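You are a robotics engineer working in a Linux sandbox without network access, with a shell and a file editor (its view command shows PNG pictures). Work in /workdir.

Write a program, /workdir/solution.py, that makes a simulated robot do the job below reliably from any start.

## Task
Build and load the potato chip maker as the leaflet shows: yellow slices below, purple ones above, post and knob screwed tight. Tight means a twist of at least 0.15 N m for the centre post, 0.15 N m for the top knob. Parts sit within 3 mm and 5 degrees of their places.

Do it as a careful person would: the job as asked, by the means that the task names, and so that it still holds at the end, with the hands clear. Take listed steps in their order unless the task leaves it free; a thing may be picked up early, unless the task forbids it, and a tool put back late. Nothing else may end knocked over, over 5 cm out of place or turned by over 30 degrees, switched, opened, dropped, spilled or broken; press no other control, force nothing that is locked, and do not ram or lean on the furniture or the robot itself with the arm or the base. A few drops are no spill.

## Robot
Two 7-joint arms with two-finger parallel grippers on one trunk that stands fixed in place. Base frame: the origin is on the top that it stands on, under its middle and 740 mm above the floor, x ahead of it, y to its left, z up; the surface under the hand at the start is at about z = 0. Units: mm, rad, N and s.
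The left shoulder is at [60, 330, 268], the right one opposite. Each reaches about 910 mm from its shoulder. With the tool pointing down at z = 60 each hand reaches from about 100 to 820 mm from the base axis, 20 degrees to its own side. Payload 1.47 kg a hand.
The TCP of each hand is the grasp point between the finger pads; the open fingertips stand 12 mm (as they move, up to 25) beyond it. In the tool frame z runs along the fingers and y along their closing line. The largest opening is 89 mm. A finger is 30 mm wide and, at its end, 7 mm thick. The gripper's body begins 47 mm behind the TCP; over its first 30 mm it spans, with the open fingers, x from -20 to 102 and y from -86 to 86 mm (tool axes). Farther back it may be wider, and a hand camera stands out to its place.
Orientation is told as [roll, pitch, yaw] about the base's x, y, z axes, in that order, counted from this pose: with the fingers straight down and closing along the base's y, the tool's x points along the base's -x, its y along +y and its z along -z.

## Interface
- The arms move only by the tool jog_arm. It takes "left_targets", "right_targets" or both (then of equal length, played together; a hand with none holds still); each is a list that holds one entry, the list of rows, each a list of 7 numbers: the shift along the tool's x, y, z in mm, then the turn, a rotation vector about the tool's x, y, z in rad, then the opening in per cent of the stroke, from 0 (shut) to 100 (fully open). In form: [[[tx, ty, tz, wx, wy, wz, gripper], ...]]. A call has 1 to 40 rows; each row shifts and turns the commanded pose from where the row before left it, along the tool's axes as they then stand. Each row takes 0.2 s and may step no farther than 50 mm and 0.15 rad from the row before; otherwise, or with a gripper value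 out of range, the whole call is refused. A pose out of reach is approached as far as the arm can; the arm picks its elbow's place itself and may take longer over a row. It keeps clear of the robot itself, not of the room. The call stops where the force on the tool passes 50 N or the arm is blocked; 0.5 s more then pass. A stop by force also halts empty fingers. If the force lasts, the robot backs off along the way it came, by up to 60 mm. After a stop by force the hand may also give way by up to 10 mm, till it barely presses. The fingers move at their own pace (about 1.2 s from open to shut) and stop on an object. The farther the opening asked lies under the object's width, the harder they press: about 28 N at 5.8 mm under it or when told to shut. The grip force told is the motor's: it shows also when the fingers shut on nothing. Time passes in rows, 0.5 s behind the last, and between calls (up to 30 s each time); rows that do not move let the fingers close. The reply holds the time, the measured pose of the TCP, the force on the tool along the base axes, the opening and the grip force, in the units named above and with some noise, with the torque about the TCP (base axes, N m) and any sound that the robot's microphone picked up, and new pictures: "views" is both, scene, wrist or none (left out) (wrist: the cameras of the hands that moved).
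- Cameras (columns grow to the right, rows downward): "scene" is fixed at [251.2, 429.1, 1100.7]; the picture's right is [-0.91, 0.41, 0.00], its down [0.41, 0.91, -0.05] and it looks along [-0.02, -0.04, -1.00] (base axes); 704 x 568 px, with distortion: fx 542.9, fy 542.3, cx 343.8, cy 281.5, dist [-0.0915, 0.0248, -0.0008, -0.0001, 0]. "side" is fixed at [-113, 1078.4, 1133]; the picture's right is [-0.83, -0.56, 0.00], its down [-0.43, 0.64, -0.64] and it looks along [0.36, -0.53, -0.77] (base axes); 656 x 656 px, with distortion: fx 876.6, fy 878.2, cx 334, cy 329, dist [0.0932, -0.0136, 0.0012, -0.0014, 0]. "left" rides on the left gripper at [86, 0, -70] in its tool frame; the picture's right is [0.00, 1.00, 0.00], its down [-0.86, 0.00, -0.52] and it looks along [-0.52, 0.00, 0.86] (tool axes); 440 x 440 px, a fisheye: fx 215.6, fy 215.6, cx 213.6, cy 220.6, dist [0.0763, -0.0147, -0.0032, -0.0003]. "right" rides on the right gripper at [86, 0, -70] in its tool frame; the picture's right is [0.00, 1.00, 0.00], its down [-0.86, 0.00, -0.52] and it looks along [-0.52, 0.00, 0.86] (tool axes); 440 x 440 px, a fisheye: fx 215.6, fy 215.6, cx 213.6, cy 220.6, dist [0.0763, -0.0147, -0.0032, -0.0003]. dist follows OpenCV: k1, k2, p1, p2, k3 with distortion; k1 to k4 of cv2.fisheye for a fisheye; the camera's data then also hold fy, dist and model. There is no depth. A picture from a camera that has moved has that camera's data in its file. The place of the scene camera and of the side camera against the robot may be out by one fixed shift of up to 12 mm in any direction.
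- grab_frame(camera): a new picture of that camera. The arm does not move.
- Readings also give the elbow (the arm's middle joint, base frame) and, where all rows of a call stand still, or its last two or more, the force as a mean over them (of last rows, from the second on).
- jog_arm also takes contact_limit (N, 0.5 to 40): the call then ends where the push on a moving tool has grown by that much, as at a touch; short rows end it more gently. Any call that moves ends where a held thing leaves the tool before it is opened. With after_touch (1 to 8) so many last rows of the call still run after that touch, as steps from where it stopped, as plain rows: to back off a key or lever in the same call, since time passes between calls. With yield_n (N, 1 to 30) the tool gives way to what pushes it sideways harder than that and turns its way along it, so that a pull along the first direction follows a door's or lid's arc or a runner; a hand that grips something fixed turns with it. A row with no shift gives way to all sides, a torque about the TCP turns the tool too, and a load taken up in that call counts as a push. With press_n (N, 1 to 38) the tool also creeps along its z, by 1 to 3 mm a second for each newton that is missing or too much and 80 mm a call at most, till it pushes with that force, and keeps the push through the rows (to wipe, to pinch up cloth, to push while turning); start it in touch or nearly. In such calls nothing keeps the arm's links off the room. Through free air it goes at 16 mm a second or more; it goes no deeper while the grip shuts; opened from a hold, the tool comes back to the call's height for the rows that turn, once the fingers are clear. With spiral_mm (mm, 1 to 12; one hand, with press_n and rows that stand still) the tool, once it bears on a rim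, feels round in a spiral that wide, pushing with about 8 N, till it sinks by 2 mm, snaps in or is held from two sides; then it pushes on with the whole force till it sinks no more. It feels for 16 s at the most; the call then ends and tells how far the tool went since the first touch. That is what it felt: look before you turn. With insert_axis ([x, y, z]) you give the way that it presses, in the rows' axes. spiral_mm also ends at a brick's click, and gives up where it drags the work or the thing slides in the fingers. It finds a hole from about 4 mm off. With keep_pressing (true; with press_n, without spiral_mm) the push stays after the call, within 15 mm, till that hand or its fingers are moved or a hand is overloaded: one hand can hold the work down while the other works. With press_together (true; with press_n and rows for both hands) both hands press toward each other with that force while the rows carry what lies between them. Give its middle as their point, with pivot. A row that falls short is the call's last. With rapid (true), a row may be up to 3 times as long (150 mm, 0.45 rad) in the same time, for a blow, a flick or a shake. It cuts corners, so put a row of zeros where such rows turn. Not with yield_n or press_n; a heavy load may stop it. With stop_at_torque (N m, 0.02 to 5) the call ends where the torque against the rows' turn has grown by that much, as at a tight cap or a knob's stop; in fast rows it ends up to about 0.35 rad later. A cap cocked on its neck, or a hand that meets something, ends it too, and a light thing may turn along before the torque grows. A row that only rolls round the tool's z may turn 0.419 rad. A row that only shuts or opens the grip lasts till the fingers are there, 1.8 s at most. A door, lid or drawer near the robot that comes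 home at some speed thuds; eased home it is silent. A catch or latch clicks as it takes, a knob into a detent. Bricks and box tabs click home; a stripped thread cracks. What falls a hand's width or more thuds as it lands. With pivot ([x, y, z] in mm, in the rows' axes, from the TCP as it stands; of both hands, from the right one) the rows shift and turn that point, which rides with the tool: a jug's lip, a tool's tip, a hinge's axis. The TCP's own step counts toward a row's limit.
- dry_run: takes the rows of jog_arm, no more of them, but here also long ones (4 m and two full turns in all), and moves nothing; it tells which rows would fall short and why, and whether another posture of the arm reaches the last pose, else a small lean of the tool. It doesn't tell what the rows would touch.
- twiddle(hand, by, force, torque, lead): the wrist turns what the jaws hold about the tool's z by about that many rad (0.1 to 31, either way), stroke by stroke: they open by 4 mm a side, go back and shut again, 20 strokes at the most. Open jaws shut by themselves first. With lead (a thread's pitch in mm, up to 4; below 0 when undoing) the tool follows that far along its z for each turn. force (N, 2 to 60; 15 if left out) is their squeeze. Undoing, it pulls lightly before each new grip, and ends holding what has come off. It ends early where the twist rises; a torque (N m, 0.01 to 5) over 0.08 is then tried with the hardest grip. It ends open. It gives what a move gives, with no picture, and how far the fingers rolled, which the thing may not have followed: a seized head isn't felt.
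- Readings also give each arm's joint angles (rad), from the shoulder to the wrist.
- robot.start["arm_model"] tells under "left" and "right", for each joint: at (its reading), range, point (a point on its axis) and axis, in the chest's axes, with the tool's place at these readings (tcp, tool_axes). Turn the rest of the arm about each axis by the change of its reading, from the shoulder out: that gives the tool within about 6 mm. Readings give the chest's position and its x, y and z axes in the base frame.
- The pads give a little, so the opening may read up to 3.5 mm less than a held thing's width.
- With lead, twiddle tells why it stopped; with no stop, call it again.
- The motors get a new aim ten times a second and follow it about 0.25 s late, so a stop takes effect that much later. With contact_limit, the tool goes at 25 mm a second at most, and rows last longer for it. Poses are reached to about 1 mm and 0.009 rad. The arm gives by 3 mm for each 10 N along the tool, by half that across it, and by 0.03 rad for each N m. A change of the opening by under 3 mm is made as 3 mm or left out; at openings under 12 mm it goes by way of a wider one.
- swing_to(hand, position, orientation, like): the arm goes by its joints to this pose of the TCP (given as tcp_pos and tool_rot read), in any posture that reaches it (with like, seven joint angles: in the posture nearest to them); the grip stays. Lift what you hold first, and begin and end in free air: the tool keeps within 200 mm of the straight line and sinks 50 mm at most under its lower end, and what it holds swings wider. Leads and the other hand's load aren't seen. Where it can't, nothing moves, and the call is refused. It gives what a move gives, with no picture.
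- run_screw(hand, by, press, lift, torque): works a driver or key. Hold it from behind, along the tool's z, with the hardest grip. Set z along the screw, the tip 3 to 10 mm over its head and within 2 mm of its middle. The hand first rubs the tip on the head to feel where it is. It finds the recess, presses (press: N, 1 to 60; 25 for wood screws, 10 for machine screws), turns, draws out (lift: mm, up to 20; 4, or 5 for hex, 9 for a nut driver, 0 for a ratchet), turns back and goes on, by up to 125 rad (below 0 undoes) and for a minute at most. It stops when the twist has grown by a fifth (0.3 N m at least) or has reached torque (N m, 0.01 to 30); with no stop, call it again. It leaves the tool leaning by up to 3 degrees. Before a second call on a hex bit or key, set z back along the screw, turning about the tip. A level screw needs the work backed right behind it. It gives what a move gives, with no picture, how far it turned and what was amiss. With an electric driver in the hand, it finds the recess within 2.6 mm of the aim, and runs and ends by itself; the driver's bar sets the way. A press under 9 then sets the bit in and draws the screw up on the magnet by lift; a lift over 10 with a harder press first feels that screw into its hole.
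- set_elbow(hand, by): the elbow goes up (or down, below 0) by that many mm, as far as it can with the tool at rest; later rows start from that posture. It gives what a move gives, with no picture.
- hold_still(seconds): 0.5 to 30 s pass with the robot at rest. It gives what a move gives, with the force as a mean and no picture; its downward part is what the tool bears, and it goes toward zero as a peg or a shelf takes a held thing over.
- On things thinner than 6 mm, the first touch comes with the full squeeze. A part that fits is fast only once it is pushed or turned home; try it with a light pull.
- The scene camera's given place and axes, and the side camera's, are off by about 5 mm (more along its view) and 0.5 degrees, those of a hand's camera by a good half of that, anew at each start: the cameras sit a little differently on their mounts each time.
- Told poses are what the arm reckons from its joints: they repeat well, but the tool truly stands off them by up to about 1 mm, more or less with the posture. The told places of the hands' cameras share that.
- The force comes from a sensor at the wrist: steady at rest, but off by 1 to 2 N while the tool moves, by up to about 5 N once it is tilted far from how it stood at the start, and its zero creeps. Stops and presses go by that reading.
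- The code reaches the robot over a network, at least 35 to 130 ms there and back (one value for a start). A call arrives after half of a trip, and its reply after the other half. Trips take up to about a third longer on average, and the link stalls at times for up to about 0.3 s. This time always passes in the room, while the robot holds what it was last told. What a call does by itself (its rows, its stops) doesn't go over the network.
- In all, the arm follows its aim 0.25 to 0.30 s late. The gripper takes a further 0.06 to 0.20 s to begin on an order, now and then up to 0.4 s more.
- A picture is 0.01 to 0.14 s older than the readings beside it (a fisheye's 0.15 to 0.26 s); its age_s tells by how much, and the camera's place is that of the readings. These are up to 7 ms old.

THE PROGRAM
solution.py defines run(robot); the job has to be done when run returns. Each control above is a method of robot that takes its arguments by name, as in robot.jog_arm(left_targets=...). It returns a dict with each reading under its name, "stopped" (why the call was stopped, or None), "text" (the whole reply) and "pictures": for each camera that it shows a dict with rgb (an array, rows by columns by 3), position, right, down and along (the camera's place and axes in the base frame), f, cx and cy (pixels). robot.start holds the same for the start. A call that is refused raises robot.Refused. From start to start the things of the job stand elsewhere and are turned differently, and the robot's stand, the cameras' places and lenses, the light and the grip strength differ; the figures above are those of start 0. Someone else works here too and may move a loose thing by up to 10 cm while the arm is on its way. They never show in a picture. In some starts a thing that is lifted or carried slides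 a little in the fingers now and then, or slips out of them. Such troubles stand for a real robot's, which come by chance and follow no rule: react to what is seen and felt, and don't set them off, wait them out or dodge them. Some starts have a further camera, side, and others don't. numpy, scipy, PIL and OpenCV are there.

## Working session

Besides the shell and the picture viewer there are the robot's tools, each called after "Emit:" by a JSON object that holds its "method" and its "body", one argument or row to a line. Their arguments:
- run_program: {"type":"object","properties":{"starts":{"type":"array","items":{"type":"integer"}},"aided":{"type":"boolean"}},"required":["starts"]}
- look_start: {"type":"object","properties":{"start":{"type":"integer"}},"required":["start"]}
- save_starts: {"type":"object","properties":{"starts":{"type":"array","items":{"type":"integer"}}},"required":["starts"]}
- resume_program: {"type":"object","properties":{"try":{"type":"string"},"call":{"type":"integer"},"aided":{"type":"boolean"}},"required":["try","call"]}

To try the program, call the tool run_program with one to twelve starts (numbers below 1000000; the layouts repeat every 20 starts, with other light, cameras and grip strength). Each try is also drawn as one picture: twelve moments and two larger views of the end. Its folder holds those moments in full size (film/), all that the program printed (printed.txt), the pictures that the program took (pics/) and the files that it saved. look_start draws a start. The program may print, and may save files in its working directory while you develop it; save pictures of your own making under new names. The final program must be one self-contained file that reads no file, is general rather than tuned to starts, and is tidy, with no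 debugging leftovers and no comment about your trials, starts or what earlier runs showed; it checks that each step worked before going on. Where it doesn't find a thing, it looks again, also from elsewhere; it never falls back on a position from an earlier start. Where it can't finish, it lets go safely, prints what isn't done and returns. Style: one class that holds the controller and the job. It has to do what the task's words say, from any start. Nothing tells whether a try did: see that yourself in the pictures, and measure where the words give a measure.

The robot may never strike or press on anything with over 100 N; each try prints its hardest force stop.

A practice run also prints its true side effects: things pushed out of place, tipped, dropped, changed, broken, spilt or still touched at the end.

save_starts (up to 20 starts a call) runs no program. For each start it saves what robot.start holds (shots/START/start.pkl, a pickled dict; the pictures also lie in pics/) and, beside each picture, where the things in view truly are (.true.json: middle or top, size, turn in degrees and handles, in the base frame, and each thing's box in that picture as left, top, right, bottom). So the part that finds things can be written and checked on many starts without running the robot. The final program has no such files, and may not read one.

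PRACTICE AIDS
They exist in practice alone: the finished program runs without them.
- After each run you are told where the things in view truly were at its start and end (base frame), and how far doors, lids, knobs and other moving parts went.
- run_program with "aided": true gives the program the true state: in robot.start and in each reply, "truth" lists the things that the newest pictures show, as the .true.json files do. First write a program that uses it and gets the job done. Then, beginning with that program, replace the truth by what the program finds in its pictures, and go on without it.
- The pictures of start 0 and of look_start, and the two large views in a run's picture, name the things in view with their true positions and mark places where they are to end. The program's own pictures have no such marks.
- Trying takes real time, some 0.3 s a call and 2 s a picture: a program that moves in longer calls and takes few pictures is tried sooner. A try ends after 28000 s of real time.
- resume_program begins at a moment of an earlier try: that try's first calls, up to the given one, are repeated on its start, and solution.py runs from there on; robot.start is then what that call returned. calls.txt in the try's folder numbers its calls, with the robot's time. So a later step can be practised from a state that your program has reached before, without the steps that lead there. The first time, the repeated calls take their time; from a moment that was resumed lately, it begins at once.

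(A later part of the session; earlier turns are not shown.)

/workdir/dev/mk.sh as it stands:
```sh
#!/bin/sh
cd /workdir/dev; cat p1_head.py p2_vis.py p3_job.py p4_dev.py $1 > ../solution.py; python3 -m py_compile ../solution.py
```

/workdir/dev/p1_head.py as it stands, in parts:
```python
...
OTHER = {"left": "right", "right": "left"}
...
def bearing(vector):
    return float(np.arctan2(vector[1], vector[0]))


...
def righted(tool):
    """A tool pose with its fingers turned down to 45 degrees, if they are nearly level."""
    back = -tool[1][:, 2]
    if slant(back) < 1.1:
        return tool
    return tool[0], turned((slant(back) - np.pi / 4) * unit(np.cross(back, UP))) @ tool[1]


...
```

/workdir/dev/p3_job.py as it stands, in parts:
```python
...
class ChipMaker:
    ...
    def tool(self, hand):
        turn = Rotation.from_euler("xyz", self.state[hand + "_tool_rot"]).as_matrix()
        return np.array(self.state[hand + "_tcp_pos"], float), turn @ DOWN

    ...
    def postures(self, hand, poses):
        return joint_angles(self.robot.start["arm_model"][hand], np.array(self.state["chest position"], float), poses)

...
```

Emit:
{"method": "run_program", "body": {
  "starts": [940,941,942,943,944,945,946,947,948,949]
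}}

```text
start 940: the program ran to its end; ended at 859 s after 535 calls; force stops 0; side effects: none; picture: runs/118_start940/film.png
truly, at the start (base frame, mm): drip dish middle [322.0, 311.0, 21.0], turned 58.0 degrees; slotted ring middle [239.0, -54.0, 13.0], turned -89.0 degrees; yellow potato slice middle [214.0, 578.0, 28.0], turned -93.0 degrees; yellow potato slice middle [258.0, 576.0, 28.0], turned -93.0 degrees; yellow potato slice middle [302.0, 574.0, 28.0], turned -93.0 degrees; yellow potato slice middle [346.0, 571.0, 28.0], turned -93.0 degrees; yellow potato slice middle [390.0, 569.0, 28.0], turned -93.0 degrees; yellow potato slice middle [434.0, 566.0, 28.0], turned -93.0 degrees; slotted ring middle [389.0, 37.0, 13.0], turned -89.0 degrees; purple potato slice middle [218.0, 658.0, 28.0], turned -93.0 degrees; purple potato slice middle [262.0, 656.0, 28.0], turned -93.0 degrees; purple potato slice middle [306.0, 653.0, 28.0], turned -93.0 degrees; purple potato slice middle [350.0, 651.0, 28.0], turned -93.0 degrees; purple potato slice middle [394.0, 649.0, 28.0], turned -93.0 degrees; purple potato slice middle [438.0, 646.0, 28.0], turned -93.0 degrees; centre post middle [405.0, -93.0, 49.0], turned 91.0 degrees
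truly, at the end (base frame, mm): drip dish middle [322.0, 311.0, 21.0], turned 58.0 degrees; slotted ring middle [323.0, 311.0, 19.0], turned -34.0 degrees; yellow potato slice middle [365.0, 283.0, 35.0], turned 146.0 degrees; yellow potato slice middle [369.0, 333.0, 35.0], turned -154.0 degrees; yellow potato slice middle [326.0, 361.0, 35.0], turned -94.0 degrees; yellow potato slice middle [319.0, 260.0, 35.0], turned 86.0 degrees; yellow potato slice middle [279.0, 290.0, 35.0], turned -154.0 degrees; yellow potato slice middle [282.0, 338.0, 35.0], turned 146.0 degrees; slotted ring middle [322.0, 312.0, 95.0], turned -32.0 degrees; purple potato slice middle [364.0, 286.0, 111.0], turned 148.0 degrees; purple potato slice middle [367.0, 335.0, 111.0], turned -153.0 degrees; purple potato slice middle [321.0, 262.0, 111.0], turned 88.0 degrees; purple potato slice middle [325.0, 361.0, 111.0], turned -92.0 degrees; purple potato slice middle [278.0, 289.0, 111.0], turned -152.0 degrees; purple potato slice middle [280.0, 338.0, 111.0], turned 148.0 degrees; centre post middle [322.0, 311.0, 72.0], turned 140.0 degrees
The post is tight at 0.38 N m.
The knob is tight at 0.34 N m.

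start 941: the program ran to its end; ended at 867 s after 545 calls; force stops 0; side effects: none; picture: runs/118_start941/film.png
truly, at the start (base frame, mm): drip dish middle [347.0, 353.0, 21.0], turned 86.0 degrees; slotted ring middle [247.0, -131.0, 13.0], turned -84.0 degrees; yellow potato slice middle [213.0, 646.0, 28.0], turned -104.0 degrees; yellow potato slice middle [255.0, 636.0, 28.0], turned -104.0 degrees; yellow potato slice middle [298.0, 625.0, 28.0], turned -104.0 degrees; yellow potato slice middle [341.0, 614.0, 28.0], turned -104.0 degrees; yellow potato slice middle [383.0, 603.0, 28.0], turned -104.0 degrees; yellow potato slice middle [426.0, 593.0, 28.0], turned -104.0 degrees; slotted ring middle [387.0, -26.0, 13.0], turned -84.0 degrees; purple potato slice middle [232.0, 724.0, 28.0], turned -104.0 degrees; purple potato slice middle [275.0, 713.0, 28.0], turned -104.0 degrees; purple potato slice middle [318.0, 702.0, 28.0], turned -104.0 degrees; purple potato slice middle [360.0, 692.0, 28.0], turned -104.0 degrees; purple potato slice middle [403.0, 681.0, 28.0], turned -104.0 degrees; purple potato slice middle [446.0, 670.0, 28.0], turned -104.0 degrees; centre post middle [415.0, -154.0, 49.0], turned 96.0 degrees
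truly, at the end (base frame, mm): drip dish middle [346.0, 354.0, 21.0], turned 86.0 degrees; slotted ring middle [347.0, 354.0, 19.0], turned -19.0 degrees; yellow potato slice middle [395.0, 337.0, 35.0], turned 162.0 degrees; yellow potato slice middle [386.0, 388.0, 35.0], turned -139.0 degrees; yellow potato slice middle [357.0, 305.0, 35.0], turned 102.0 degrees; yellow potato slice middle [337.0, 404.0, 35.0], turned -79.0 degrees; yellow potato slice middle [311.0, 321.0, 35.0], turned -139.0 degrees; yellow potato slice middle [302.0, 369.0, 35.0], turned 161.0 degrees; slotted ring middle [346.0, 353.0, 95.0], turned -15.0 degrees; purple potato slice middle [396.0, 340.0, 111.0], turned 165.0 degrees; purple potato slice middle [382.0, 389.0, 111.0], turned -135.0 degrees; purple potato slice middle [360.0, 304.0, 111.0], turned 105.0 degrees; purple potato slice middle [334.0, 400.0, 111.0], turned 105.0 degrees; purple potato slice middle [311.0, 318.0, 111.0], turned -135.0 degrees; purple potato slice middle [298.0, 366.0, 111.0], turned 165.0 degrees; centre post middle [346.0, 354.0, 72.0], turned 146.0 degrees
The post is tight at 0.33 N m.
The knob is tight at 0.28 N m.

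start 942: the program ran to its end; ended at 63 s after 44 calls; force stops 0; side effects: none; picture: runs/118_start942/film.png
truly, at the start (base frame, mm): drip dish middle [326.0, -33.0, 21.0], turned -166.0 degrees; slotted ring middle [243.0, -446.0, 13.0], turned -79.0 degrees; yellow potato slice middle [217.0, 249.0, 28.0], turned -85.0 degrees; yellow potato slice middle [261.0, 252.0, 28.0], turned -85.0 degrees; yellow potato slice middle [305.0, 256.0, 28.0], turned -85.0 degrees; yellow potato slice middle [349.0, 260.0, 28.0], turned -85.0 degrees; yellow potato slice middle [393.0, 263.0, 28.0], turned -85.0 degrees; yellow potato slice middle [436.0, 267.0, 28.0], turned -85.0 degrees; slotted ring middle [373.0, -328.0, 13.0], turned -79.0 degrees; purple potato slice middle [210.0, 328.0, 28.0], turned -85.0 degrees; purple potato slice middle [254.0, 332.0, 28.0], turned -85.0 degrees; purple potato slice middle [298.0, 336.0, 28.0], turned -85.0 degrees; purple potato slice middle [342.0, 339.0, 28.0], turned -85.0 degrees; purple potato slice middle [386.0, 343.0, 28.0], turned -85.0 degrees; purple potato slice middle [430.0, 347.0, 28.0], turned -85.0 degrees; centre post middle [413.0, -453.0, 49.0], turned 101.0 degrees
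truly, at the end (base frame, mm): drip dish middle [326.0, -33.0, 21.0], turned -166.0 degrees; slotted ring middle [243.0, -446.0, 13.0], turned -79.0 degrees; yellow potato slice middle [217.0, 249.0, 28.0], turned -85.0 degrees; yellow potato slice middle [261.0, 252.0, 28.0], turned -85.0 degrees; yellow potato slice middle [305.0, 256.0, 28.0], turned -85.0 degrees; yellow potato slice middle [349.0, 260.0, 28.0], turned -85.0 degrees; yellow potato slice middle [393.0, 263.0, 28.0], turned -85.0 degrees; yellow potato slice middle [436.0, 267.0, 28.0], turned -85.0 degrees; slotted ring middle [373.0, -328.0, 13.0], turned -79.0 degrees; purple potato slice middle [210.0, 328.0, 28.0], turned -85.0 degrees; purple potato slice middle [254.0, 332.0, 28.0], turned -85.0 degrees; purple potato slice middle [298.0, 336.0, 28.0], turned -85.0 degrees; purple potato slice middle [342.0, 339.0, 28.0], turned -85.0 degrees; purple potato slice middle [386.0, 343.0, 28.0], turned -85.0 degrees; purple potato slice middle [430.0, 347.0, 28.0], turned -85.0 degrees; centre post middle [413.0, -453.0, 49.0], turned 101.0 degrees
Setback: it found no way there; nothing moved.
Setback: it found no way there; nothing moved.
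Setback: it found no way there; nothing moved.
Setback: it found no way there; nothing moved.
Setback: it found no way there; nothing moved.
Setback: it found no way there; nothing moved.
Setback: it found no way there; nothing moved.
Setback: it found no way there; nothing moved.
Setback: it found no way there; nothing moved.
Not done: putting the lower ring on, loading the yellow slices, screwing the centre post tight, checking the yellow slices, putting the upper ring on, screwing the top knob tight, loading the purple slices.

start 943: the program ran to its end; ended at 840 s after 528 calls; force stops 0; side effects: none; picture: runs/118_start943/film.png
truly, at the start (base frame, mm): drip dish middle [284.0, 331.0, 21.0], turned -132.0 degrees; slotted ring middle [180.0, -161.0, 13.0], turned -89.0 degrees; yellow potato slice middle [178.0, 624.0, 28.0], turned -96.0 degrees; yellow potato slice middle [222.0, 619.0, 28.0], turned -96.0 degrees; yellow potato slice middle [266.0, 615.0, 28.0], turned -96.0 degrees; yellow potato slice middle [309.0, 610.0, 28.0], turned -96.0 degrees; yellow potato slice middle [353.0, 606.0, 28.0], turned -96.0 degrees; yellow potato slice middle [397.0, 601.0, 28.0], turned -96.0 degrees; slotted ring middle [329.0, -68.0, 13.0], turned -89.0 degrees; purple potato slice middle [186.0, 703.0, 28.0], turned -96.0 degrees; purple potato slice middle [230.0, 699.0, 28.0], turned -96.0 degrees; purple potato slice middle [274.0, 694.0, 28.0], turned -96.0 degrees; purple potato slice middle [318.0, 690.0, 28.0], turned -96.0 degrees; purple potato slice middle [361.0, 685.0, 28.0], turned -96.0 degrees; purple potato slice middle [405.0, 681.0, 28.0], turned -96.0 degrees; centre post middle [346.0, -198.0, 49.0],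 turned 91.0 degrees
truly, at the end (base frame, mm): drip dish middle [283.0, 331.0, 21.0], turned -132.0 degrees; slotted ring middle [284.0, 332.0, 19.0], turned -29.0 degrees; yellow potato slice middle [328.0, 308.0, 35.0], turned 152.0 degrees; yellow potato slice middle [327.0, 358.0, 35.0], turned -149.0 degrees; yellow potato slice middle [285.0, 281.0, 35.0], turned 92.0 degrees; yellow potato slice middle [282.0, 383.0, 35.0], turned -89.0 degrees; yellow potato slice middle [239.0, 305.0, 35.0], turned -149.0 degrees; yellow potato slice middle [239.0, 357.0, 35.0], turned 152.0 degrees; slotted ring middle [283.0, 332.0, 95.0], turned -29.0 degrees; purple potato slice middle [328.0, 308.0, 111.0], turned 151.0 degrees; purple potato slice middle [327.0, 358.0, 111.0], turned -149.0 degrees; purple potato slice middle [285.0, 281.0, 111.0], turned 91.0 degrees; purple potato slice middle [283.0, 383.0, 111.0], turned -89.0 degrees; purple potato slice middle [241.0, 307.0, 111.0], turned -149.0 degrees; purple potato slice middle [241.0, 356.0, 111.0], turned 151.0 degrees; centre post middle [283.0, 331.0, 72.0], turned 141.0 degrees
The post is tight at 0.32 N m.
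The knob is tight at 0.32 N m.

start 944: the program ran to its end; ended at 934 s after 573 calls; force stops 0; side effects: none; picture: runs/118_start944/film.png
truly, at the start (base frame, mm): drip dish middle [342.0, 1.0, 21.0], turned -159.0 degrees; slotted ring middle [269.0, -412.0, 13.0], turned -92.0 degrees; yellow potato slice middle [224.0, 361.0, 28.0], turned -108.0 degrees; yellow potato slice middle [266.0, 347.0, 28.0], turned -108.0 degrees; yellow potato slice middle [308.0, 334.0, 28.0], turned -108.0 degrees; yellow potato slice middle [350.0, 321.0, 28.0], turned -108.0 degrees; yellow potato slice middle [392.0, 307.0, 28.0], turned -108.0 degrees; yellow potato slice middle [433.0, 294.0, 28.0], turned -108.0 degrees; slotted ring middle [422.0, -327.0, 13.0], turned -92.0 degrees; purple potato slice middle [248.0, 437.0, 28.0], turned -108.0 degrees; purple potato slice middle [290.0, 424.0, 28.0], turned -108.0 degrees; purple potato slice middle [332.0, 410.0, 28.0], turned -108.0 degrees; purple potato slice middle [374.0, 397.0, 28.0], turned -108.0 degrees; purple potato slice middle [416.0, 383.0, 28.0], turned -108.0 degrees; purple potato slice middle [458.0, 370.0, 28.0], turned -108.0 degrees; centre post middle [432.0, -458.0, 49.0], turned 88.0 degrees
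truly, at the end (base frame, mm): drip dish middle [342.0, 2.0, 21.0], turned -160.0 degrees; slotted ring middle [343.0, 2.0, 95.0], turned -19.0 degrees; yellow potato slice middle [351.0, -49.0, 35.0], turned 100.0 degrees; yellow potato slice middle [389.0, -16.0, 35.0], turned 160.0 degrees; yellow potato slice middle [304.0, -30.0, 35.0], turned 40.0 degrees; yellow potato slice middle [381.0, 35.0, 35.0], turned -140.0 degrees; yellow potato slice middle [334.0, 50.0, 35.0], turned 100.0 degrees; yellow potato slice middle [297.0, 18.0, 35.0], turned 160.0 degrees; slotted ring middle [343.0, 2.0, 19.0], turned -20.0 degrees; purple potato slice middle [353.0, -46.0, 111.0], turned 101.0 degrees; purple potato slice middle [391.0, -15.0, 111.0], turned 160.0 degrees; purple potato slice middle [305.0, -31.0, 111.0], turned 41.0 degrees; purple potato slice middle [382.0, 36.0, 111.0], turned -139.0 degrees; purple potato slice middle [297.0, 17.0, 111.0], turned 161.0 degrees; purple potato slice middle [333.0, 49.0, 111.0], turned 101.0 degrees; centre post middle [342.0, 2.0, 72.0], turned 167.0 degrees
The post is tight at 0.29 N m.
The knob is tight at 0.36 N m.

start 945: the program ran to its end; ended at 949 s after 566 calls; force stops 0; side effects: none; picture: runs/118_start945/film.png
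truly, at the start (base frame, mm): drip dish middle [281.0, 147.0, 21.0], turned 54.0 degrees; slotted ring middle [234.0, -209.0, 13.0], turned -93.0 degrees; yellow potato slice middle [173.0, 512.0, 28.0], turned -98.0 degrees; yellow potato slice middle [217.0, 506.0, 28.0], turned -98.0 degrees; yellow potato slice middle [261.0, 500.0, 28.0], turned -98.0 degrees; yellow potato slice middle [304.0, 494.0, 28.0], turned -98.0 degrees; yellow potato slice middle [348.0, 488.0, 28.0], turned -98.0 degrees; yellow potato slice middle [391.0, 482.0, 28.0], turned -98.0 degrees; slotted ring middle [390.0, -128.0, 13.0], turned -93.0 degrees; purple potato slice middle [184.0, 591.0, 28.0], turned -98.0 degrees; purple potato slice middle [228.0, 585.0, 28.0], turned -98.0 degrees; purple potato slice middle [271.0, 579.0, 28.0], turned -98.0 degrees; purple potato slice middle [315.0, 573.0, 28.0], turned -98.0 degrees; purple potato slice middle [359.0, 567.0, 28.0], turned -98.0 degrees; purple potato slice middle [402.0, 561.0, 28.0], turned -98.0 degrees; centre post middle [397.0, -259.0, 49.0], turned 87.0 degrees
truly, at the end (base frame, mm): drip dish middle [280.0, 146.0, 21.0], turned 54.0 degrees; slotted ring middle [281.0, 146.0, 95.0], turned -67.0 degrees; yellow potato slice middle [299.0, 99.0, 35.0], turned 112.0 degrees; yellow potato slice middle [330.0, 138.0, 35.0], turned 172.0 degrees; yellow potato slice middle [249.0, 106.0, 35.0], turned 52.0 degrees; yellow potato slice middle [312.0, 186.0, 35.0], turned -128.0 degrees; yellow potato slice middle [232.0, 152.0, 35.0], turned 172.0 degrees; yellow potato slice middle [263.0, 191.0, 35.0], turned 111.0 degrees; slotted ring middle [280.0, 146.0, 19.0], turned -68.0 degrees; purple potato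 slice middle [300.0, 99.0, 111.0], turned 113.0 degrees; purple potato slice middle [331.0, 139.0, 111.0], turned 173.0 degrees; purple potato slice middle [251.0, 106.0, 111.0], turned 52.0 degrees; purple potato slice middle [312.0, 187.0, 111.0], turned -127.0 degrees; purple potato slice middle [233.0, 152.0, 111.0], turned 173.0 degrees; purple potato slice middle [262.0, 191.0, 111.0], turned 113.0 degrees; centre post middle [280.0, 146.0, 72.0], turned 137.0 degrees
The post is tight at 0.34 N m.
The knob is tight at 0.31 N m.

start 946: the program ran to its end; ended at 961 s after 601 calls; force stops 0; side effects: none; picture: runs/118_start946/film.png
truly, at the start (base frame, mm): drip dish middle [289.0, -122.0, 21.0], turned 165.0 degrees; slotted ring middle [158.0, -586.0, 13.0], turned -104.0 degrees; yellow potato slice middle [190.0, 77.0, 28.0], turned -92.0 degrees; yellow potato slice middle [234.0, 75.0, 28.0], turned -92.0 degrees; yellow potato slice middle [278.0, 74.0, 28.0], turned -92.0 degrees; yellow potato slice middle [322.0, 73.0, 28.0], turned -92.0 degrees; yellow potato slice middle [366.0, 72.0, 28.0], turned -92.0 degrees; yellow potato slice middle [410.0, 71.0, 28.0], turned -92.0 degrees; slotted ring middle [325.0, -535.0, 13.0], turned -104.0 degrees; purple potato slice middle [192.0, 157.0, 28.0], turned -92.0 degrees; purple potato slice middle [236.0, 155.0, 28.0], turned -92.0 degrees; purple potato slice middle [280.0, 154.0, 28.0], turned -92.0 degrees; purple potato slice middle [324.0, 153.0, 28.0], turned -92.0 degrees; purple potato slice middle [368.0, 152.0, 28.0], turned -92.0 degrees; purple potato slice middle [412.0, 151.0, 28.0], turned -92.0 degrees; centre post middle [308.0, -665.0, 49.0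], turned 76.0 degrees
truly, at the end (base frame, mm): drip dish middle [288.0, -123.0, 21.0], turned 166.0 degrees; slotted ring middle [289.0, -123.0, 19.0], turned 33.0 degrees; yellow potato slice middle [292.0, -171.0, 35.0], turned -87.0 degrees; yellow potato slice middle [332.0, -145.0, 35.0], turned -27.0 degrees; yellow potato slice middle [246.0, -150.0, 35.0], turned 33.0 degrees; yellow potato slice middle [330.0, -96.0, 35.0], turned 32.0 degrees; yellow potato slice middle [245.0, -100.0, 35.0], turned -27.0 degrees; yellow potato slice middle [286.0, -73.0, 35.0], turned -87.0 degrees; slotted ring middle [289.0, -123.0, 95.0], turned -23.0 degrees; purple potato slice middle [295.0, -172.0, 111.0], turned -83.0 degrees; purple potato slice middle [333.0, -142.0, 111.0], turned -23.0 degrees; purple potato slice middle [247.0, -154.0, 111.0], turned 37.0 degrees; purple potato slice middle [328.0, -95.0, 111.0], turned 36.0 degrees; purple potato slice middle [242.0, -103.0, 111.0], turned -23.0 degrees; purple potato slice middle [283.0, -72.0, 111.0], turned -83.0 degrees; centre post middle [288.0, -123.0, 72.0], turned 156.0 degrees
The post is tight at 0.30 N m.
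The knob is tight at 0.29 N m.

start 947: the program ran to its end; ended at 974 s after 599 calls; force stops 0; side effects: none; picture: runs/118_start947/film.png
truly, at the start (base frame, mm): drip dish middle [338.0, -75.0, 21.0], turned -14.0 degrees; slotted ring middle [259.0, -514.0, 13.0], turned -85.0 degrees; yellow potato slice middle [215.0, 209.0, 28.0], turned -83.0 degrees; yellow potato slice middle [259.0, 215.0, 28.0], turned -83.0 degrees; yellow potato slice middle [302.0, 220.0, 28.0], turned -83.0 degrees; yellow potato slice middle [346.0, 225.0, 28.0], turned -83.0 degrees; yellow potato slice middle [390.0, 231.0, 28.0], turned -83.0 degrees; yellow potato slice middle [433.0, 236.0, 28.0], turned -83.0 degrees; slotted ring middle [401.0, -412.0, 13.0], turned -85.0 degrees; purple potato slice middle [205.0, 288.0, 28.0], turned -83.0 degrees; purple potato slice middle [249.0, 294.0, 28.0], turned -83.0 degrees; purple potato slice middle [292.0, 299.0, 28.0], turned -83.0 degrees; purple potato slice middle [336.0, 305.0, 28.0], turned -83.0 degrees; purple potato slice middle [380.0, 310.0, 28.0], turned -83.0 degrees; purple potato slice middle [423.0, 316.0, 28.0], turned -83.0 degrees; centre post middle [427.0, -540.0, 49.0], turned 95.0 degrees
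truly, at the end (base frame, mm): drip dish middle [338.0, -74.0, 21.0], turned -15.0 degrees; slotted ring middle [339.0, -74.0, 19.0], turned 35.0 degrees; yellow potato slice middle [344.0, -125.0, 35.0], turned -85.0 degrees; yellow potato slice middle [384.0, -94.0, 35.0], turned -25.0 degrees; yellow potato slice middle [298.0, -102.0, 35.0], turned 35.0 degrees; yellow potato slice middle [379.0, -45.0, 35.0], turned 35.0 degrees; yellow potato slice middle [294.0, -53.0, 35.0], turned -25.0 degrees; yellow potato slice middle [334.0, -24.0, 35.0], turned -84.0 degrees; slotted ring middle [338.0, -74.0, 95.0], turned -24.0 degrees; purple potato slice middle [343.0, -125.0, 111.0], turned 96.0 degrees; purple potato slice middle [385.0, -95.0, 111.0], turned -24.0 degrees; purple potato slice middle [296.0, -104.0, 111.0], turned 36.0 degrees; purple potato slice middle [377.0, -45.0, 111.0], turned 35.0 degrees; purple potato slice middle [291.0, -52.0, 111.0], turned -24.0 degrees; purple potato slice middle [333.0, -22.0, 111.0], turned -85.0 degrees; centre post middle [338.0, -74.0, 72.0], turned 144.0 degrees
The post is tight at 0.31 N m.
The knob is tight at 0.29 N m.
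Setback: the purple slice slipped out of the fingers.

start 948: the program ran to its end; ended at 963 s after 601 calls; force stops 0; side effects: none; picture: runs/118_start948/film.png
truly, at the start (base frame, mm): drip dish middle [330.0, -1.0, 21.0], turned 86.0 degrees; slotted ring middle [234.0, -375.0, 13.0], turned -87.0 degrees; yellow potato slice middle [245.0, 340.0, 28.0], turned -82.0 degrees; yellow potato slice middle [289.0, 346.0, 28.0], turned -82.0 degrees; yellow potato slice middle [332.0, 352.0, 28.0], turned -82.0 degrees; yellow potato slice middle [376.0, 358.0, 28.0], turned -82.0 degrees; yellow potato slice middle [419.0, 364.0, 28.0], turned -82.0 degrees; yellow potato slice middle [463.0, 369.0, 28.0], turned -82.0 degrees; slotted ring middle [380.0, -278.0, 13.0], turned -87.0 degrees; purple potato slice middle [234.0, 419.0, 28.0], turned -82.0 degrees; purple potato slice middle [278.0, 425.0, 28.0], turned -82.0 degrees; purple potato slice middle [321.0, 431.0, 28.0], turned -82.0 degrees; purple potato slice middle [365.0, 437.0, 28.0], turned -82.0 degrees; purple potato slice middle [409.0, 443.0, 28.0], turned -82.0 degrees; purple potato slice middle [452.0, 449.0, 28.0], turned -82.0 degrees; centre post middle [401.0, -407.0, 49.0], turned 93.0 degrees
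truly, at the end (base frame, mm): drip dish middle [329.0, 1.0, 21.0], turned 86.0 degrees; slotted ring middle [329.0, 0.0, 19.0], turned -21.0 degrees; yellow potato slice middle [377.0, -18.0, 35.0], turned 160.0 degrees; yellow potato slice middle [337.0, -48.0, 35.0], turned -80.0 degrees; yellow potato slice middle [367.0, 31.0, 35.0], turned 39.0 degrees; yellow potato slice middle [292.0, -30.0, 35.0], turned -140.0 degrees; yellow potato slice middle [321.0, 51.0, 35.0], turned -81.0 degrees; yellow potato slice middle [282.0, 18.0, 35.0], turned -21.0 degrees; slotted ring middle [330.0, 2.0, 95.0], turned -19.0 degrees; purple potato slice middle [339.0, -46.0, 111.0], turned 102.0 degrees; purple potato slice middle [378.0, -15.0, 111.0], turned 161.0 degrees; purple potato slice middle [291.0, -32.0, 111.0], turned 42.0 degrees; purple potato slice middle [368.0, 35.0, 111.0], turned -138.0 degrees; purple potato slice middle [283.0, 17.0, 111.0], turned 161.0 degrees; purple potato slice middle [320.0, 49.0, 111.0], turned 101.0 degrees; centre post middle [329.0, 1.0, 72.0], turned 143.0 degrees
The post is tight at 0.41 N m.
The knob is tight at 0.30 N m.

start 949: the program ran to its end; ended at 967 s after 615 calls; force stops 0; side effects: none; picture: runs/118_start949/film.png
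truly, at the start (base frame, mm): drip dish middle [357.0, 194.0, 21.0], turned -19.0 degrees; slotted ring middle [270.0, -244.0, 13.0], turned -100.0 degrees; yellow potato slice middle [225.0, 488.0, 28.0], turned -101.0 degrees; yellow potato slice middle [269.0, 480.0, 28.0], turned -101.0 degrees; yellow potato slice middle [312.0, 471.0, 28.0], turned -101.0 degrees; yellow potato slice middle [355.0, 463.0, 28.0], turned -101.0 degrees; yellow potato slice middle [398.0, 455.0, 28.0], turned -101.0 degrees; yellow potato slice middle [442.0, 447.0, 28.0], turned -101.0 degrees; slotted ring middle [434.0, -182.0, 13.0], turned -100.0 degrees; purple potato slice middle [240.0, 566.0, 28.0], turned -101.0 degrees; purple potato slice middle [284.0, 558.0, 28.0], turned -101.0 degrees; purple potato slice middle [327.0, 550.0, 28.0], turned -101.0 degrees; purple potato slice middle [370.0, 542.0, 28.0], turned -101.0 degrees; purple potato slice middle [413.0, 534.0, 28.0], turned -101.0 degrees; purple potato slice middle [457.0, 525.0, 28.0], turned -101.0 degrees; centre post middle [425.0, -313.0, 49.0], turned 80.0 degrees
truly, at the end (base frame, mm): drip dish middle [357.0, 194.0, 21.0], turned -19.0 degrees; slotted ring middle [356.0, 193.0, 95.0], turned -52.0 degrees; yellow potato slice middle [389.0, 154.0, 35.0], turned 128.0 degrees; yellow potato slice middle [408.0, 202.0, 35.0], turned -172.0 degrees; yellow potato slice middle [339.0, 147.0, 35.0], turned 68.0 degrees; yellow potato slice middle [376.0, 242.0, 35.0], turned -112.0 degrees; yellow potato slice middle [309.0, 188.0, 35.0], turned -172.0 degrees; yellow potato slice middle [328.0, 233.0, 35.0], turned 128.0 degrees; slotted ring middle [357.0, 194.0, 19.0], turned -52.0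 degrees; purple potato slice middle [388.0, 153.0, 111.0], turned 128.0 degrees; purple potato slice middle [407.0, 201.0, 111.0], turned -172.0 degrees; purple potato slice middle [337.0, 145.0, 111.0], turned 68.0 degrees; purple potato slice middle [375.0, 242.0, 111.0], turned -112.0 degrees; purple potato slice middle [306.0, 187.0, 111.0], turned -172.0 degrees; purple potato slice middle [327.0, 232.0, 111.0], turned 127.0 degrees; centre post middle [357.0, 194.0, 72.0], turned 129.0 degrees
The post is tight at 0.32 N m.
Setback: the ring was moved.
The knob is tight at 0.35 N m.
```

```bash
cd /workdir; cat runs/118_start942/calls.txt | tr '\n' ';'; ls runs/118_start942 runs/118_start942/pics; cat runs/118_start942/pics/000_left.json | head -30
```

```text
1 0.9 s jog_arm;2 1.9 s jog_arm;3 7.7 s swing_to;4 9.3 s swing_to;5 11.3 s swing_to;6 15.6 s swing_to;7 16.5 s jog_arm;8 19.8 s swing_to;9 20.9 s swing_to;10 22.9 s swing_to;11 24.9 s swing_to;12 26.5 s swing_to;13 27.8 s jog_arm;14 29.6 s swing_to;15 31.6 s swing_to;16 33.6 s swing_to;17 34.6 s swing_to;18 35.9 s jog_arm;19 37.1 s swing_to;20 39.1 s swing_to;21 41.1 s swing_to;22 42.9 s swing_to;23 44.2 s jog_arm;24 45.7 s jog_arm;25 47.1 s jog_arm;26 49.2 s swing_to;27 51.2 s swing_to;28 53.2 s swing_to;29 54.2 s swing_to;30 55.5 s jog_arm;31 57.0 s jog_arm;32 58.7 s jog_arm;33 60.1 s jog_arm;34 61.2 s swing_to;35 63.2 s swing_to;runs/118_start942:
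calls.txt
film
film.png
pics
printed.txt
solution.py

runs/118_start942/pics:
000_left.json
000_left.png
000_right.json
000_right.png
000_scene.json
000_scene.png
000_side.json
000_side.png
001_left.json
001_left.png
002_right.json
002_right.png
009_left.json
009_left.png
{"position": [282.8, 333.8, 412.5], "right": [-0.0023, 1.0, -0.002], "down": [0.8578, 0.0029, 0.5139], "along": [0.5139, -0.0005, -0.8578], "f": 215.6, "cx": 213.6, "cy": 220.6, "fy": 215.6, "dist": [0.0763, -0.0147, -0.0032, -0.0003], "model": "fisheye", "age_s": 0.168}
```

View /workdir/runs/118_start942/film.png

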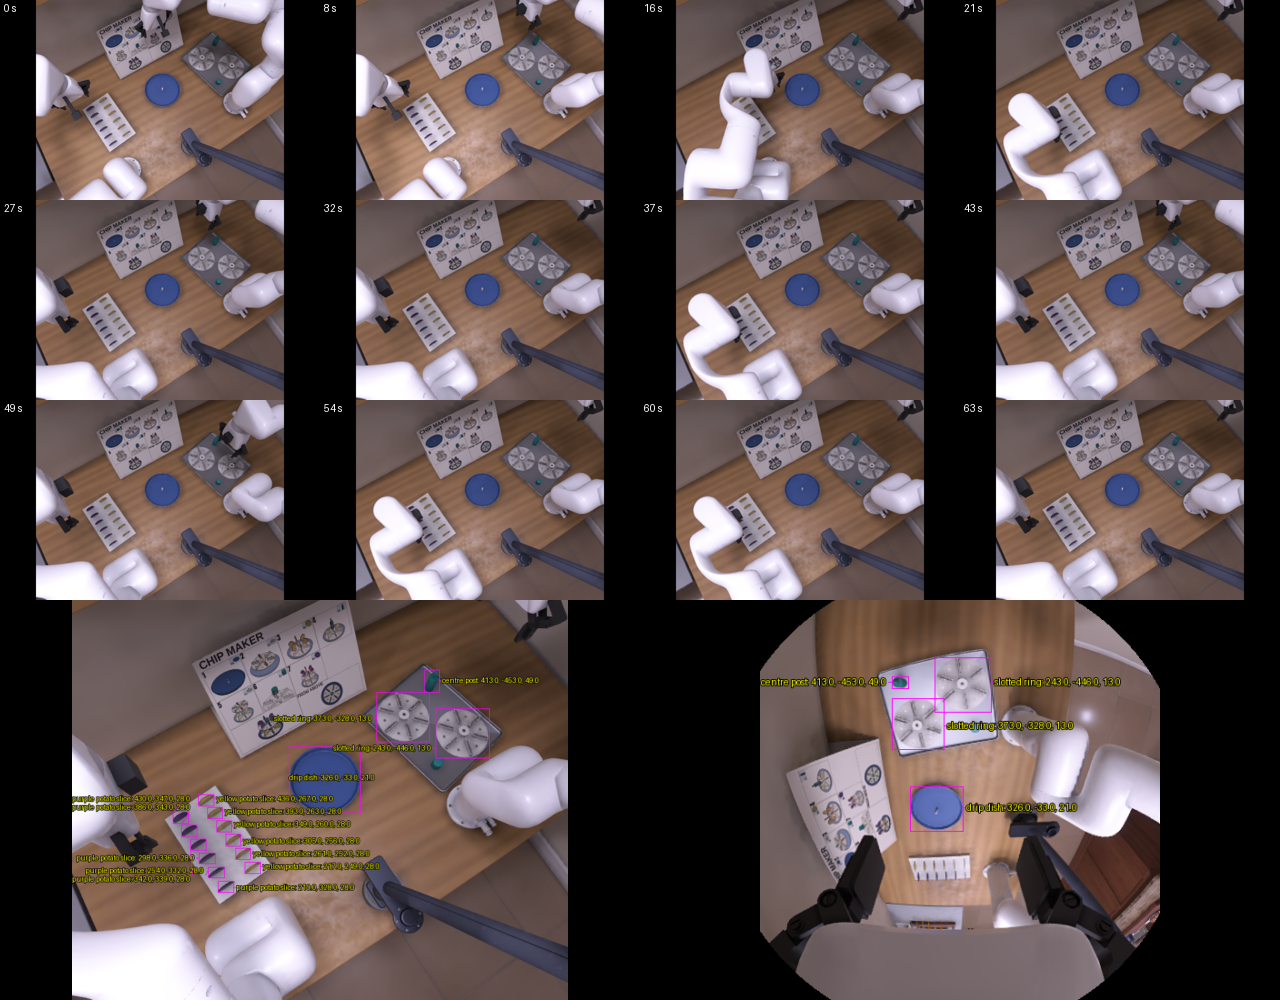

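```bash
cd /workdir; cat > dev/h_swing.py <<'EOF'


def dev_hook(job):
    spy = job.robot
    swing = job.swing
    def logged(hand, goal):
        other = OTHER[hand]
        print(f'[{spy.n}] swing', hand, 'from', job.tool(hand)[0], job.state[hand + '_joint angles'], 'to', goal[0], round(bearing(goal[1][:, 0]), 2), job.postures(hand, [righted(goal)])[0], 'other', job.tool(other)[0], file=spy.f)
        swing(hand, goal)
    job.swing = logged
    plan = job.plan
    job.plan = lambda: plan()[:3]
EOF
sh dev/mk.sh h_swing.py
```

```text
(no output)
```

Emit:
{"method": "run_program", "body": {
  "starts": [942],
  "aided": true
}}

```text
start 942: the program ran to its end; ended at 63 s after 44 calls; force stops 0; side effects: none; picture: runs/119_start942/film.png
truly, at the start (base frame, mm): drip dish middle [326.0, -33.0, 21.0], turned -166.0 degrees; slotted ring middle [243.0, -446.0, 13.0], turned -79.0 degrees; yellow potato slice middle [217.0, 249.0, 28.0], turned -85.0 degrees; yellow potato slice middle [261.0, 252.0, 28.0], turned -85.0 degrees; yellow potato slice middle [305.0, 256.0, 28.0], turned -85.0 degrees; yellow potato slice middle [349.0, 260.0, 28.0], turned -85.0 degrees; yellow potato slice middle [393.0, 263.0, 28.0], turned -85.0 degrees; yellow potato slice middle [436.0, 267.0, 28.0], turned -85.0 degrees; slotted ring middle [373.0, -328.0, 13.0], turned -79.0 degrees; purple potato slice middle [210.0, 328.0, 28.0], turned -85.0 degrees; purple potato slice middle [254.0, 332.0, 28.0], turned -85.0 degrees; purple potato slice middle [298.0, 336.0, 28.0], turned -85.0 degrees; purple potato slice middle [342.0, 339.0, 28.0], turned -85.0 degrees; purple potato slice middle [386.0, 343.0, 28.0], turned -85.0 degrees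; purple potato slice middle [430.0, 347.0, 28.0], turned -85.0 degrees; centre post middle [413.0, -453.0, 49.0], turned 101.0 degrees
truly, at the end (base frame, mm): drip dish middle [326.0, -33.0, 21.0], turned -166.0 degrees; slotted ring middle [243.0, -446.0, 13.0], turned -79.0 degrees; yellow potato slice middle [217.0, 249.0, 28.0], turned -85.0 degrees; yellow potato slice middle [261.0, 252.0, 28.0], turned -85.0 degrees; yellow potato slice middle [305.0, 256.0, 28.0], turned -85.0 degrees; yellow potato slice middle [349.0, 260.0, 28.0], turned -85.0 degrees; yellow potato slice middle [393.0, 263.0, 28.0], turned -85.0 degrees; yellow potato slice middle [436.0, 267.0, 28.0], turned -85.0 degrees; slotted ring middle [373.0, -328.0, 13.0], turned -79.0 degrees; purple potato slice middle [210.0, 328.0, 28.0], turned -85.0 degrees; purple potato slice middle [254.0, 332.0, 28.0], turned -85.0 degrees; purple potato slice middle [298.0, 336.0, 28.0], turned -85.0 degrees; purple potato slice middle [342.0, 339.0, 28.0], turned -85.0 degrees; purple potato slice middle [386.0, 343.0, 28.0], turned -85.0 degrees; purple potato slice middle [430.0, 347.0, 28.0], turned -85.0 degrees; centre post middle [413.0, -453.0, 49.0], turned 101.0 degrees
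Setback: it found no way there; nothing moved.
Setback: it found no way there; nothing moved.
Setback: it found no way there; nothing moved.
Setback: it found no way there; nothing moved.
Setback: it found no way there; nothing moved.
Setback: it found no way there; nothing moved.
Setback: it found no way there; nothing moved.
Setback: it found no way there; nothing moved.
Setback: it found no way there; nothing moved.
Not done: putting the lower ring on.
```

```bash
cd /workdir; cut -c1-290 runs/119_start942/log.txt; sed -n '1,165p' dev/p1_head.py | sed -n '1,60p'; grep -n "def righted" -A14 dev/p1_head.py; grep -n "def joint_angles" -A45 dev/p1_head.py
```

```text
[0 0] STEP calibrate left
[1 0.9] calibrate left 1.0
[1 0.9] STEP calibrate right
[2 1.9] calibrate right 0.95
[2 1.9] STEP put_ring 0
[2] swing right from [508.9 -91.9 288.1] [0.058, 0.11, 0.456, 1.749, -0.051, 1.293, -2.618] to [ 440. -330.  270.] -1.57 [-0.   -0.33  0.    2.25 -0.    1.22  1.57] other [368.9 334.1 342.2]
[3] swing right from [ 440.4 -330.3  269.9] [-0.012, -0.326, 0.01, 2.25, 0.003, 1.216, 1.567] to [ 270. -330.  280.] -1.57 [-0.   -0.98  0.    2.62 -0.    1.49  1.57] other [368.8 334.2 342.2]
[4] swing right from [ 269.7 -329.9  280. ] [0.014, -0.981, -0.009, 2.627, -0.007, 1.492, 1.581] to [ 270. -330.  530.] -1.57 [-0.   -0.61  0.    1.66 -0.    2.09  1.57] other [368.8 334.1 342.2]
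[5] swing left from [368.8 334.2 342.1] [1.34, -1.026, -0.75, 2.173, -0.639, 1.794, -2.412] to [340. 140. 240.] -0.0 [ 0.6  -0.46  0.    2.44 -0.    1.16  0.6 ] other [ 269.9 -330.   530.3]
[7 16.5] search dish [(array([328.5, -32. ,  -0. ]), 1.0, 0.93)]
[7 16.5] search ring [(array([ -2.7, -27.1,   2.6]), 0.72, 0.68)]
[7] swing left from [340.  139.9 239.9] [0.597, -0.457, 0.0, 2.443, 0.0, 1.155, 0.597] to [270. 330. 250.] 1.57 [ 0.   -0.99  0.    2.72 -0.    1.42  1.57] other [ 269.9 -330.   530.1]
[8] swing left from [269.5 330.4 250.4] [-0.021, -0.998, 0.01, 2.717, 0.012, 1.417, 1.555] to [270. 330. 280.] 1.57 [ 0.   -0.98  0.    2.62 -0.    1.49  1.57] other [ 269.9 -329.9  530.1]
[9] swing left from [270.  329.8 279.7] [0.012, -0.976, -0.007, 2.623, -0.007, 1.494, 1.58] to [270. 330. 530.] 1.57 [ 0.   -0.61  0.    1.66 -0.    2.09  1.57] other [ 269.9 -330.   530.1]
[10] swing right from [ 269.9 -330.   530.1] [-0.026, -0.609, 0.01, 1.655, 0.007, 2.093, 1.557] to [ 270. -330.  280.] -1.57 [-0.   -0.98  0.    2.62 -0.    1.49  1.57] other [269.6 330.4 530.4]
[11] swing right from [ 269.7 -329.6  279.6] [0.014, -0.977, -0.007, 2.625, -0.007, 1.494, 1.58] to [ 440. -330.  270.] -1.57 [-0.   -0.33  0.    2.25 -0.    1.22  1.57] other [269.7 330.3 530.1]
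[12] swing right from [ 440.1 -329.8  270.1] [-0.005, -0.326, 0.005, 2.25, 0.002, 1.218, 1.569] to [ -2.74 -27.13 200.  ] 2.3 [ 1.78 -0.53  0.    2.62 -0.    1.06 -0.52] other [269.7 330.4 530.1]
[13] REFUSED swing_to it found no way there; nothing moved
[13 26.4] SETBACK it found no way there; nothing moved
[14 27.7] STEP put_ring 0
[14] swing right from [ 440.2 -330.   270. ] [-0.005, -0.326, 0.005, 2.251, 0.002, 1.216, 1.569] to [ 270. -330.  280.] -1.57 [-0.   -0.98  0.    2.62 -0.    1.49  1.57] other [269.6 330.3 530.1]
[15] swing right from [ 269.8 -329.8  279.9] [0.012, -0.981, -0.007, 2.627, -0.007, 1.492, 1.58] to [ 270. -330.  530.] -1.57 [-0.   -0.61  0.    1.66 -0.    2.09  1.57] other [269.6 330.2 530.1]
[16] swing left from [269.6 330.3 530.1] [-0.028, -0.607, 0.012, 1.655, 0.005, 2.094, 1.555] to [270. 330. 280.] 1.57 [ 0.   -0.98  0.    2.62 -0.    1.49  1.57] other [ 270.  -329.7  529.9]
[17] swing left from [270.2 330.2 279.9] [0.014, -0.976, -0.009, 2.623, -0.009, 1.494, 1.58] to [270. 330. 250.] 1.57 [ 0.   -0.99  0.    2.72 -0.    1.42  1.57] other [ 270.  -329.9  529.9]
[18] swing left from [270.1 329.9 249.4] [-0.01, -0.99, 0.009, 2.716, 0.005, 1.415, 1.564] to [ -2.74 -27.13 200.  ] -2.94 [ 1.74 -0.33  0.    2.46 -0.    1.01 -1.2 ] other [ 270.  -329.9  529.9]
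[19] REFUSED swing_to it found no way there; nothing moved
[19 34.7] SETBACK it found no way there; nothing moved
[20 35.9] STEP put_ring 0
[20] swing left from [270.1 329.7 249.6] [-0.009, -0.99, 0.009, 2.716, 0.005, 1.417, 1.564] to [270. 330. 280.] 1.57 [ 0.   -0.98  0.    2.62 -0.    1.49  1.57] other [ 270.  -329.9  529.9]
[21] swing left from [269.6 330.1 279.5] [0.014, -0.977, -0.007, 2.625, -0.007, 1.494, 1.58] to [270. 330. 530.] 1.57 [ 0.   -0.61  0.    1.66 -0.    2.09  1.57] other [ 270.  -329.9  529.9]
[22] swing right from [ 270.  -329.9  529.9] [-0.028, -0.609, 0.012, 1.656, 0.007, 2.093, 1.557] to [ 270. -330.  280.] -1.57 [-0.   -0.98  0.    2.62 -0.    1.49  1.57] other [269.8 330.4 530.4]
[23] swing right from [ 269.7 -330.5  279.1] [0.014, -0.979, -0.009, 2.627, -0.009, 1.494, 1.58] to [ 440. -330.  270.] -1.57 [-0.   -0.33  0.    2.25 -0.    1.22  1.57] other [269.8 330.3 530.1]
[24] swing right from [ 440.4 -330.3  270. ] [-0.005, -0.326, 0.003, 2.25, 0.002, 1.216, 1.567] to [ -2.74 -27.13 200.  ] 1.25 [ 1.78 -0.53  0.    2.62 -0.    1.06  0.53] other [269.9 330.4 530.2]
[25] REFUSED swing_to it found no way there; nothing moved
[25 42.9] SETBACK it found no way there; nothing moved
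[26 44.2] STEP put_ring 0
[26] swing right from [ 440.  -330.3  269.9] [-0.005, -0.328, 0.003, 2.251, 0.002, 1.216, 1.567] to [ -2.74 -27.13 200.  ] -2.94 [ 1.78 -0.53  0.    2.62 -0.    1.06 -1.57] other [269.9 330.4 530.1]
[27] REFUSED swing_to it found no way there; nothing moved
[27 44.2] SETBACK it found no way there; nothing moved
[28 45.6] STEP put_ring 0
[28] swing right from [ 440.  -330.3  269.9] [-0.005, -0.328, 0.003, 2.251, 0.002, 1.216, 1.567] to [ -2.74 -27.13 200.  ] 0.2 [ 1.77 -0.53  0.    2.62 -0.    1.06  1.57] other [269.9 330.4 530.1]
[29] REFUSED swing_to it found no way there; nothing moved
[29 45.6] SETBACK it found no way there; nothing moved
[30 47.0] STEP put_ring 0
[30] swing right from [ 440.  -330.3  269.9] [-0.005, -0.328, 0.003, 2.251, 0.002, 1.216, 1.567] to [ 270. -330.  280.] -1.57 [-0.   -0.98  0.    2.62 -0.    1.49  1.57] other [269.9 330.4 530.1]
[31] swing right from [ 269.5 -330.   280.1] [0.012, -0.984, -0.009, 2.627, -0.007, 1.494, 1.58] to [ 270. -330.  530.] -1.57 [-0.   -0.61  0.    1.66 -0.    2.09  1.57] other [269.8 330.2 530.1]
[32] swing left from [269.8 330.3 530.1] [-0.028, -0.607, 0.012, 1.655, 0.005, 2.094, 1.555] to [270. 330. 280.] 1.57 [ 0.   -0.98  0.    2.62 -0.    1.49  1.57] other [ 269.9 -330.3  529.7]
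[33] swing left from [269.7 330.2 279.8] [0.014, -0.976, -0.009, 2.623, -0.009, 1.496, 1.58] to [270. 330. 250.] 1.57 [ 0.   -0.99  0.    2.72 -0.    1.42  1.57] other [ 269.9 -330.2  529.4]
[34] swing left from [270.5 330.3 250.3] [-0.009, -0.988, 0.007, 2.712, 0.003, 1.417, 1.564] to [ -2.74 -27.13 200.  ] 0.2 [ 1.74 -0.33  0.    2.46 -0.    1.01  1.95] other [ 269.9 -330.2  529.5]
[35] REFUSED swing_to it found no way there; nothing moved
[35 53.9] SETBACK it found no way there; nothing moved
[36 55.1] STEP put_ring 0
[36] swing left from [270.3 330.1 250.3] [-0.009, -0.99, 0.007, 2.714, 0.003, 1.417, 1.564] to [ -2.74 -27.13 200.  ] 2.3 [ 1.74 -0.33  0.    2.46 -0.    1.01 -2.24] other [ 269.9 -330.2  529.5]
[37] REFUSED swing_to it found no way there; nothing moved
[37 55.1] SETBACK it found no way there; nothing moved
[38 56.5] STEP put_ring 0
[38] swing left from [270.3 330.1 250.3] [-0.009, -0.99, 0.007, 2.714, 0.003, 1.417, 1.564] to [ -2.74 -27.13 200.  ] -1.89 [ 1.74 -0.33  0.    2.46 -0.    1.01 -0.15] other [ 269.9 -330.2  529.5]
[39] REFUSED swing_to it found no way there; nothing moved
[39 56.5] SETBACK it found no way there; nothing moved
[40 58.1] STEP put_ring 0
[40] swing left from [270.3 330.1 250.3] [-0.009, -0.99, 0.007, 2.714, 0.003, 1.417, 1.564] to [ -2.74 -27.13 200.  ] -0.85 [ 1.74 -0.33  0.    2.46 -0.    1.01  0.9 ] other [ 269.9 -330.2  529.5]
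[41] REFUSED swing_to it found no way there; nothing moved
[41 58.1] SETBACK it found no way there; nothing moved
[42 59.5] STEP put_back
[42 59.5] STEP park left
[42] swing left from [270.3 330.1 250.3] [-0.009, -0.99, 0.007, 2.714, 0.003, 1.417, 1.564] to [270. 330. 280.] 1.57 [ 0.   -0.98  0.    2.62 -0.    1.49  1.57] other [ 269.9 -330.2  529.5]
[43] swing left from [270.1 330.2 280. ] [0.014, -0.976, -0.007, 2.623, -0.007, 1.494, 1.58] to [270. 330. 530.] 1.57 [ 0.   -0.61  0.    1.66 -0.    2.09  1.57] other [ 269.9 -330.2  529.5]
[44 62.6] STEP park right
cpu 5
"""Builds and loads the potato chip maker in the order of its leaflet.

Ring onto the dish's stud, six yellow slices, centre post, second ring, knob, six
purple slices. Things are located by fitting their outlines to the hand cameras'
pictures, and each camera is calibrated on the fingers that it sees. A pose is a
pair (position, rotation matrix) in the base frame. Units: mm, rad, N and N m.
"""
import itertools
from collections import Counter, namedtuple
from contextlib import suppress
from functools import partial
from types import SimpleNamespace

import cv2
import numpy as np
from scipy.spatial.transform import Rotation

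# The parts. Heights count from a part's foot; a slice's pose is that of its middle.
DISH_R, DISH_RIM, DISH_FLOOR = 95.0, 19.7, 10.0
STUD_R, STUD_H = 4.0, 31.0
RING_R, PLATE_H, HUB_R, HUB_H, BORE_R = 76.0, 3.0, 15.0, 18.0, 4.5
SLOT_AT, SLOT_H, DRAIN_AT, DRAIN_R = 50.0, 16.0, 55.0, 3.8
POST_R, POST_H, KNOB_R, KNOB_H = 13.3, 58.0, 13.8, 27.0
SLICE_R, SLICE_T = 22.0, 3.0
RACK_HALF, RACK_H, RACK_SLICE_Z = (78.7, 133.0), 18.5, 28.0
COLOURS = ("yellow", "purple")
SIXTH = np.pi / 3

# The robot.
HANDS = ("left", "right")
OTHER = {"left": "right", "right": "left"}
SHOULDER = {"left": np.array([60.0, 330.0, 268.0]), "right": np.array([60.0, -330.0, 268.0])}
STROKE, FINGER_HALF = 88.8, 15.0
PADS = np.array([0.0, 0.0, 15.0])
CAMERA = np.array([100.0, 0.0, -70.0])
PALM = [(x, y, -60) for x in (-20, 40, 102) for y in (-86, 0, 86)]
UP = np.array([0.0, 0.0, 1.0])
DOWN = np.diag([-1.0, 1.0, -1.0])
ROLL = np.eye(6)[5]


def name_of(kind):
    return kind + " slice" * (kind in COLOURS)


# ---------------------------------------------------------------- geometry

def wrap(angle, period=2 * np.pi):
    return (angle + period / 2) % period - period / 2


def heading(angle):
    return np.stack([np.cos(angle), np.sin(angle), np.zeros_like(angle)], -1)


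def bearing(vector):
    return float(np.arctan2(vector[1], vector[0]))


def flat(vector):
128:def righted(tool):
129-    """A tool pose with its fingers turned down to 45 degrees, if they are nearly level."""
130-    back = -tool[1][:, 2]
131-    if slant(back) < 1.1:
132-        return tool
133-    return tool[0], turned((slant(back) - np.pi / 4) * unit(np.cross(back, UP))) @ tool[1]
134-
135-
136-def tip_length(width):
137-    """How far the fingertips stand beyond the TCP at this opening."""
138-    return float(np.sqrt(54.7 ** 2 - (35 - (STROKE - width) / 2) ** 2) - 29.4)
139-
140-
141-def joint_angles(model, chest, poses):
142-    """An arm's elbow-up joint angles for tool poses; NaN for those out of its reach."""
141:def joint_angles(model, chest, poses):
142-    """An arm's elbow-up joint angles for tool poses; NaN for those out of its reach."""
143-    at, axes, points = (np.array(model[key], float) for key in ("at", "axis", "point"))
144-    targets, rotations = (np.array(column) for column in zip(*poses))
145-    out = targets - chest - points[0]
146-    azimuth = np.arctan2(out[:, 1], out[:, 0])
147-    roll = wrap(np.arctan2(rotations[:, 1, 0], rotations[:, 0, 0]) - azimuth)
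148-    angles = np.tile([0, 0, 0, 2.2, 0, 0.9, 0], (len(poses), 1))
149-    angles[:, 0], angles[:, 6] = azimuth * axes[0, 2], -roll * axes[0, 2]
150-    for _ in range(40):
151-        frame, origin, lines = np.tile(np.eye(3), (len(poses), 1, 1)), np.tile(chest, (len(poses), 1)), []
152-        for joint in range(7):
153-            axis, point = frame @ axes[joint], frame @ points[joint] + origin
154-            frame = turned(axis * (angles[:, [joint]] - at[joint])) @ frame
155-            origin = point - frame @ points[joint]
156-            lines.append((axis * (joint != 2), point))
157-        tcp = frame @ np.array(model["tcp"]) + origin
158-        turns = Rotation.from_matrix(rotations @ np.array(model["tool_axes"]) @ frame.swapaxes(1, 2)).as_rotvec()
159-        miss = np.hstack([(targets - tcp) / 200, turns])
160-        slopes = np.stack([np.hstack([np.cross(axis, tcp - point) / 200, axis]) for axis, point in lines], 1)
161-        steps = np.linalg.solve(slopes @ slopes.swapaxes(1, 2) + 0.003 * np.eye(7), slopes @ miss[..., None])[..., 0]
162-        angles += steps / np.maximum(1, np.abs(steps).max(1, keepdims=True) / 0.25)
163-    return np.where(np.abs(miss).max(1, keepdims=True) < 0.005, angles, np.nan)
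```

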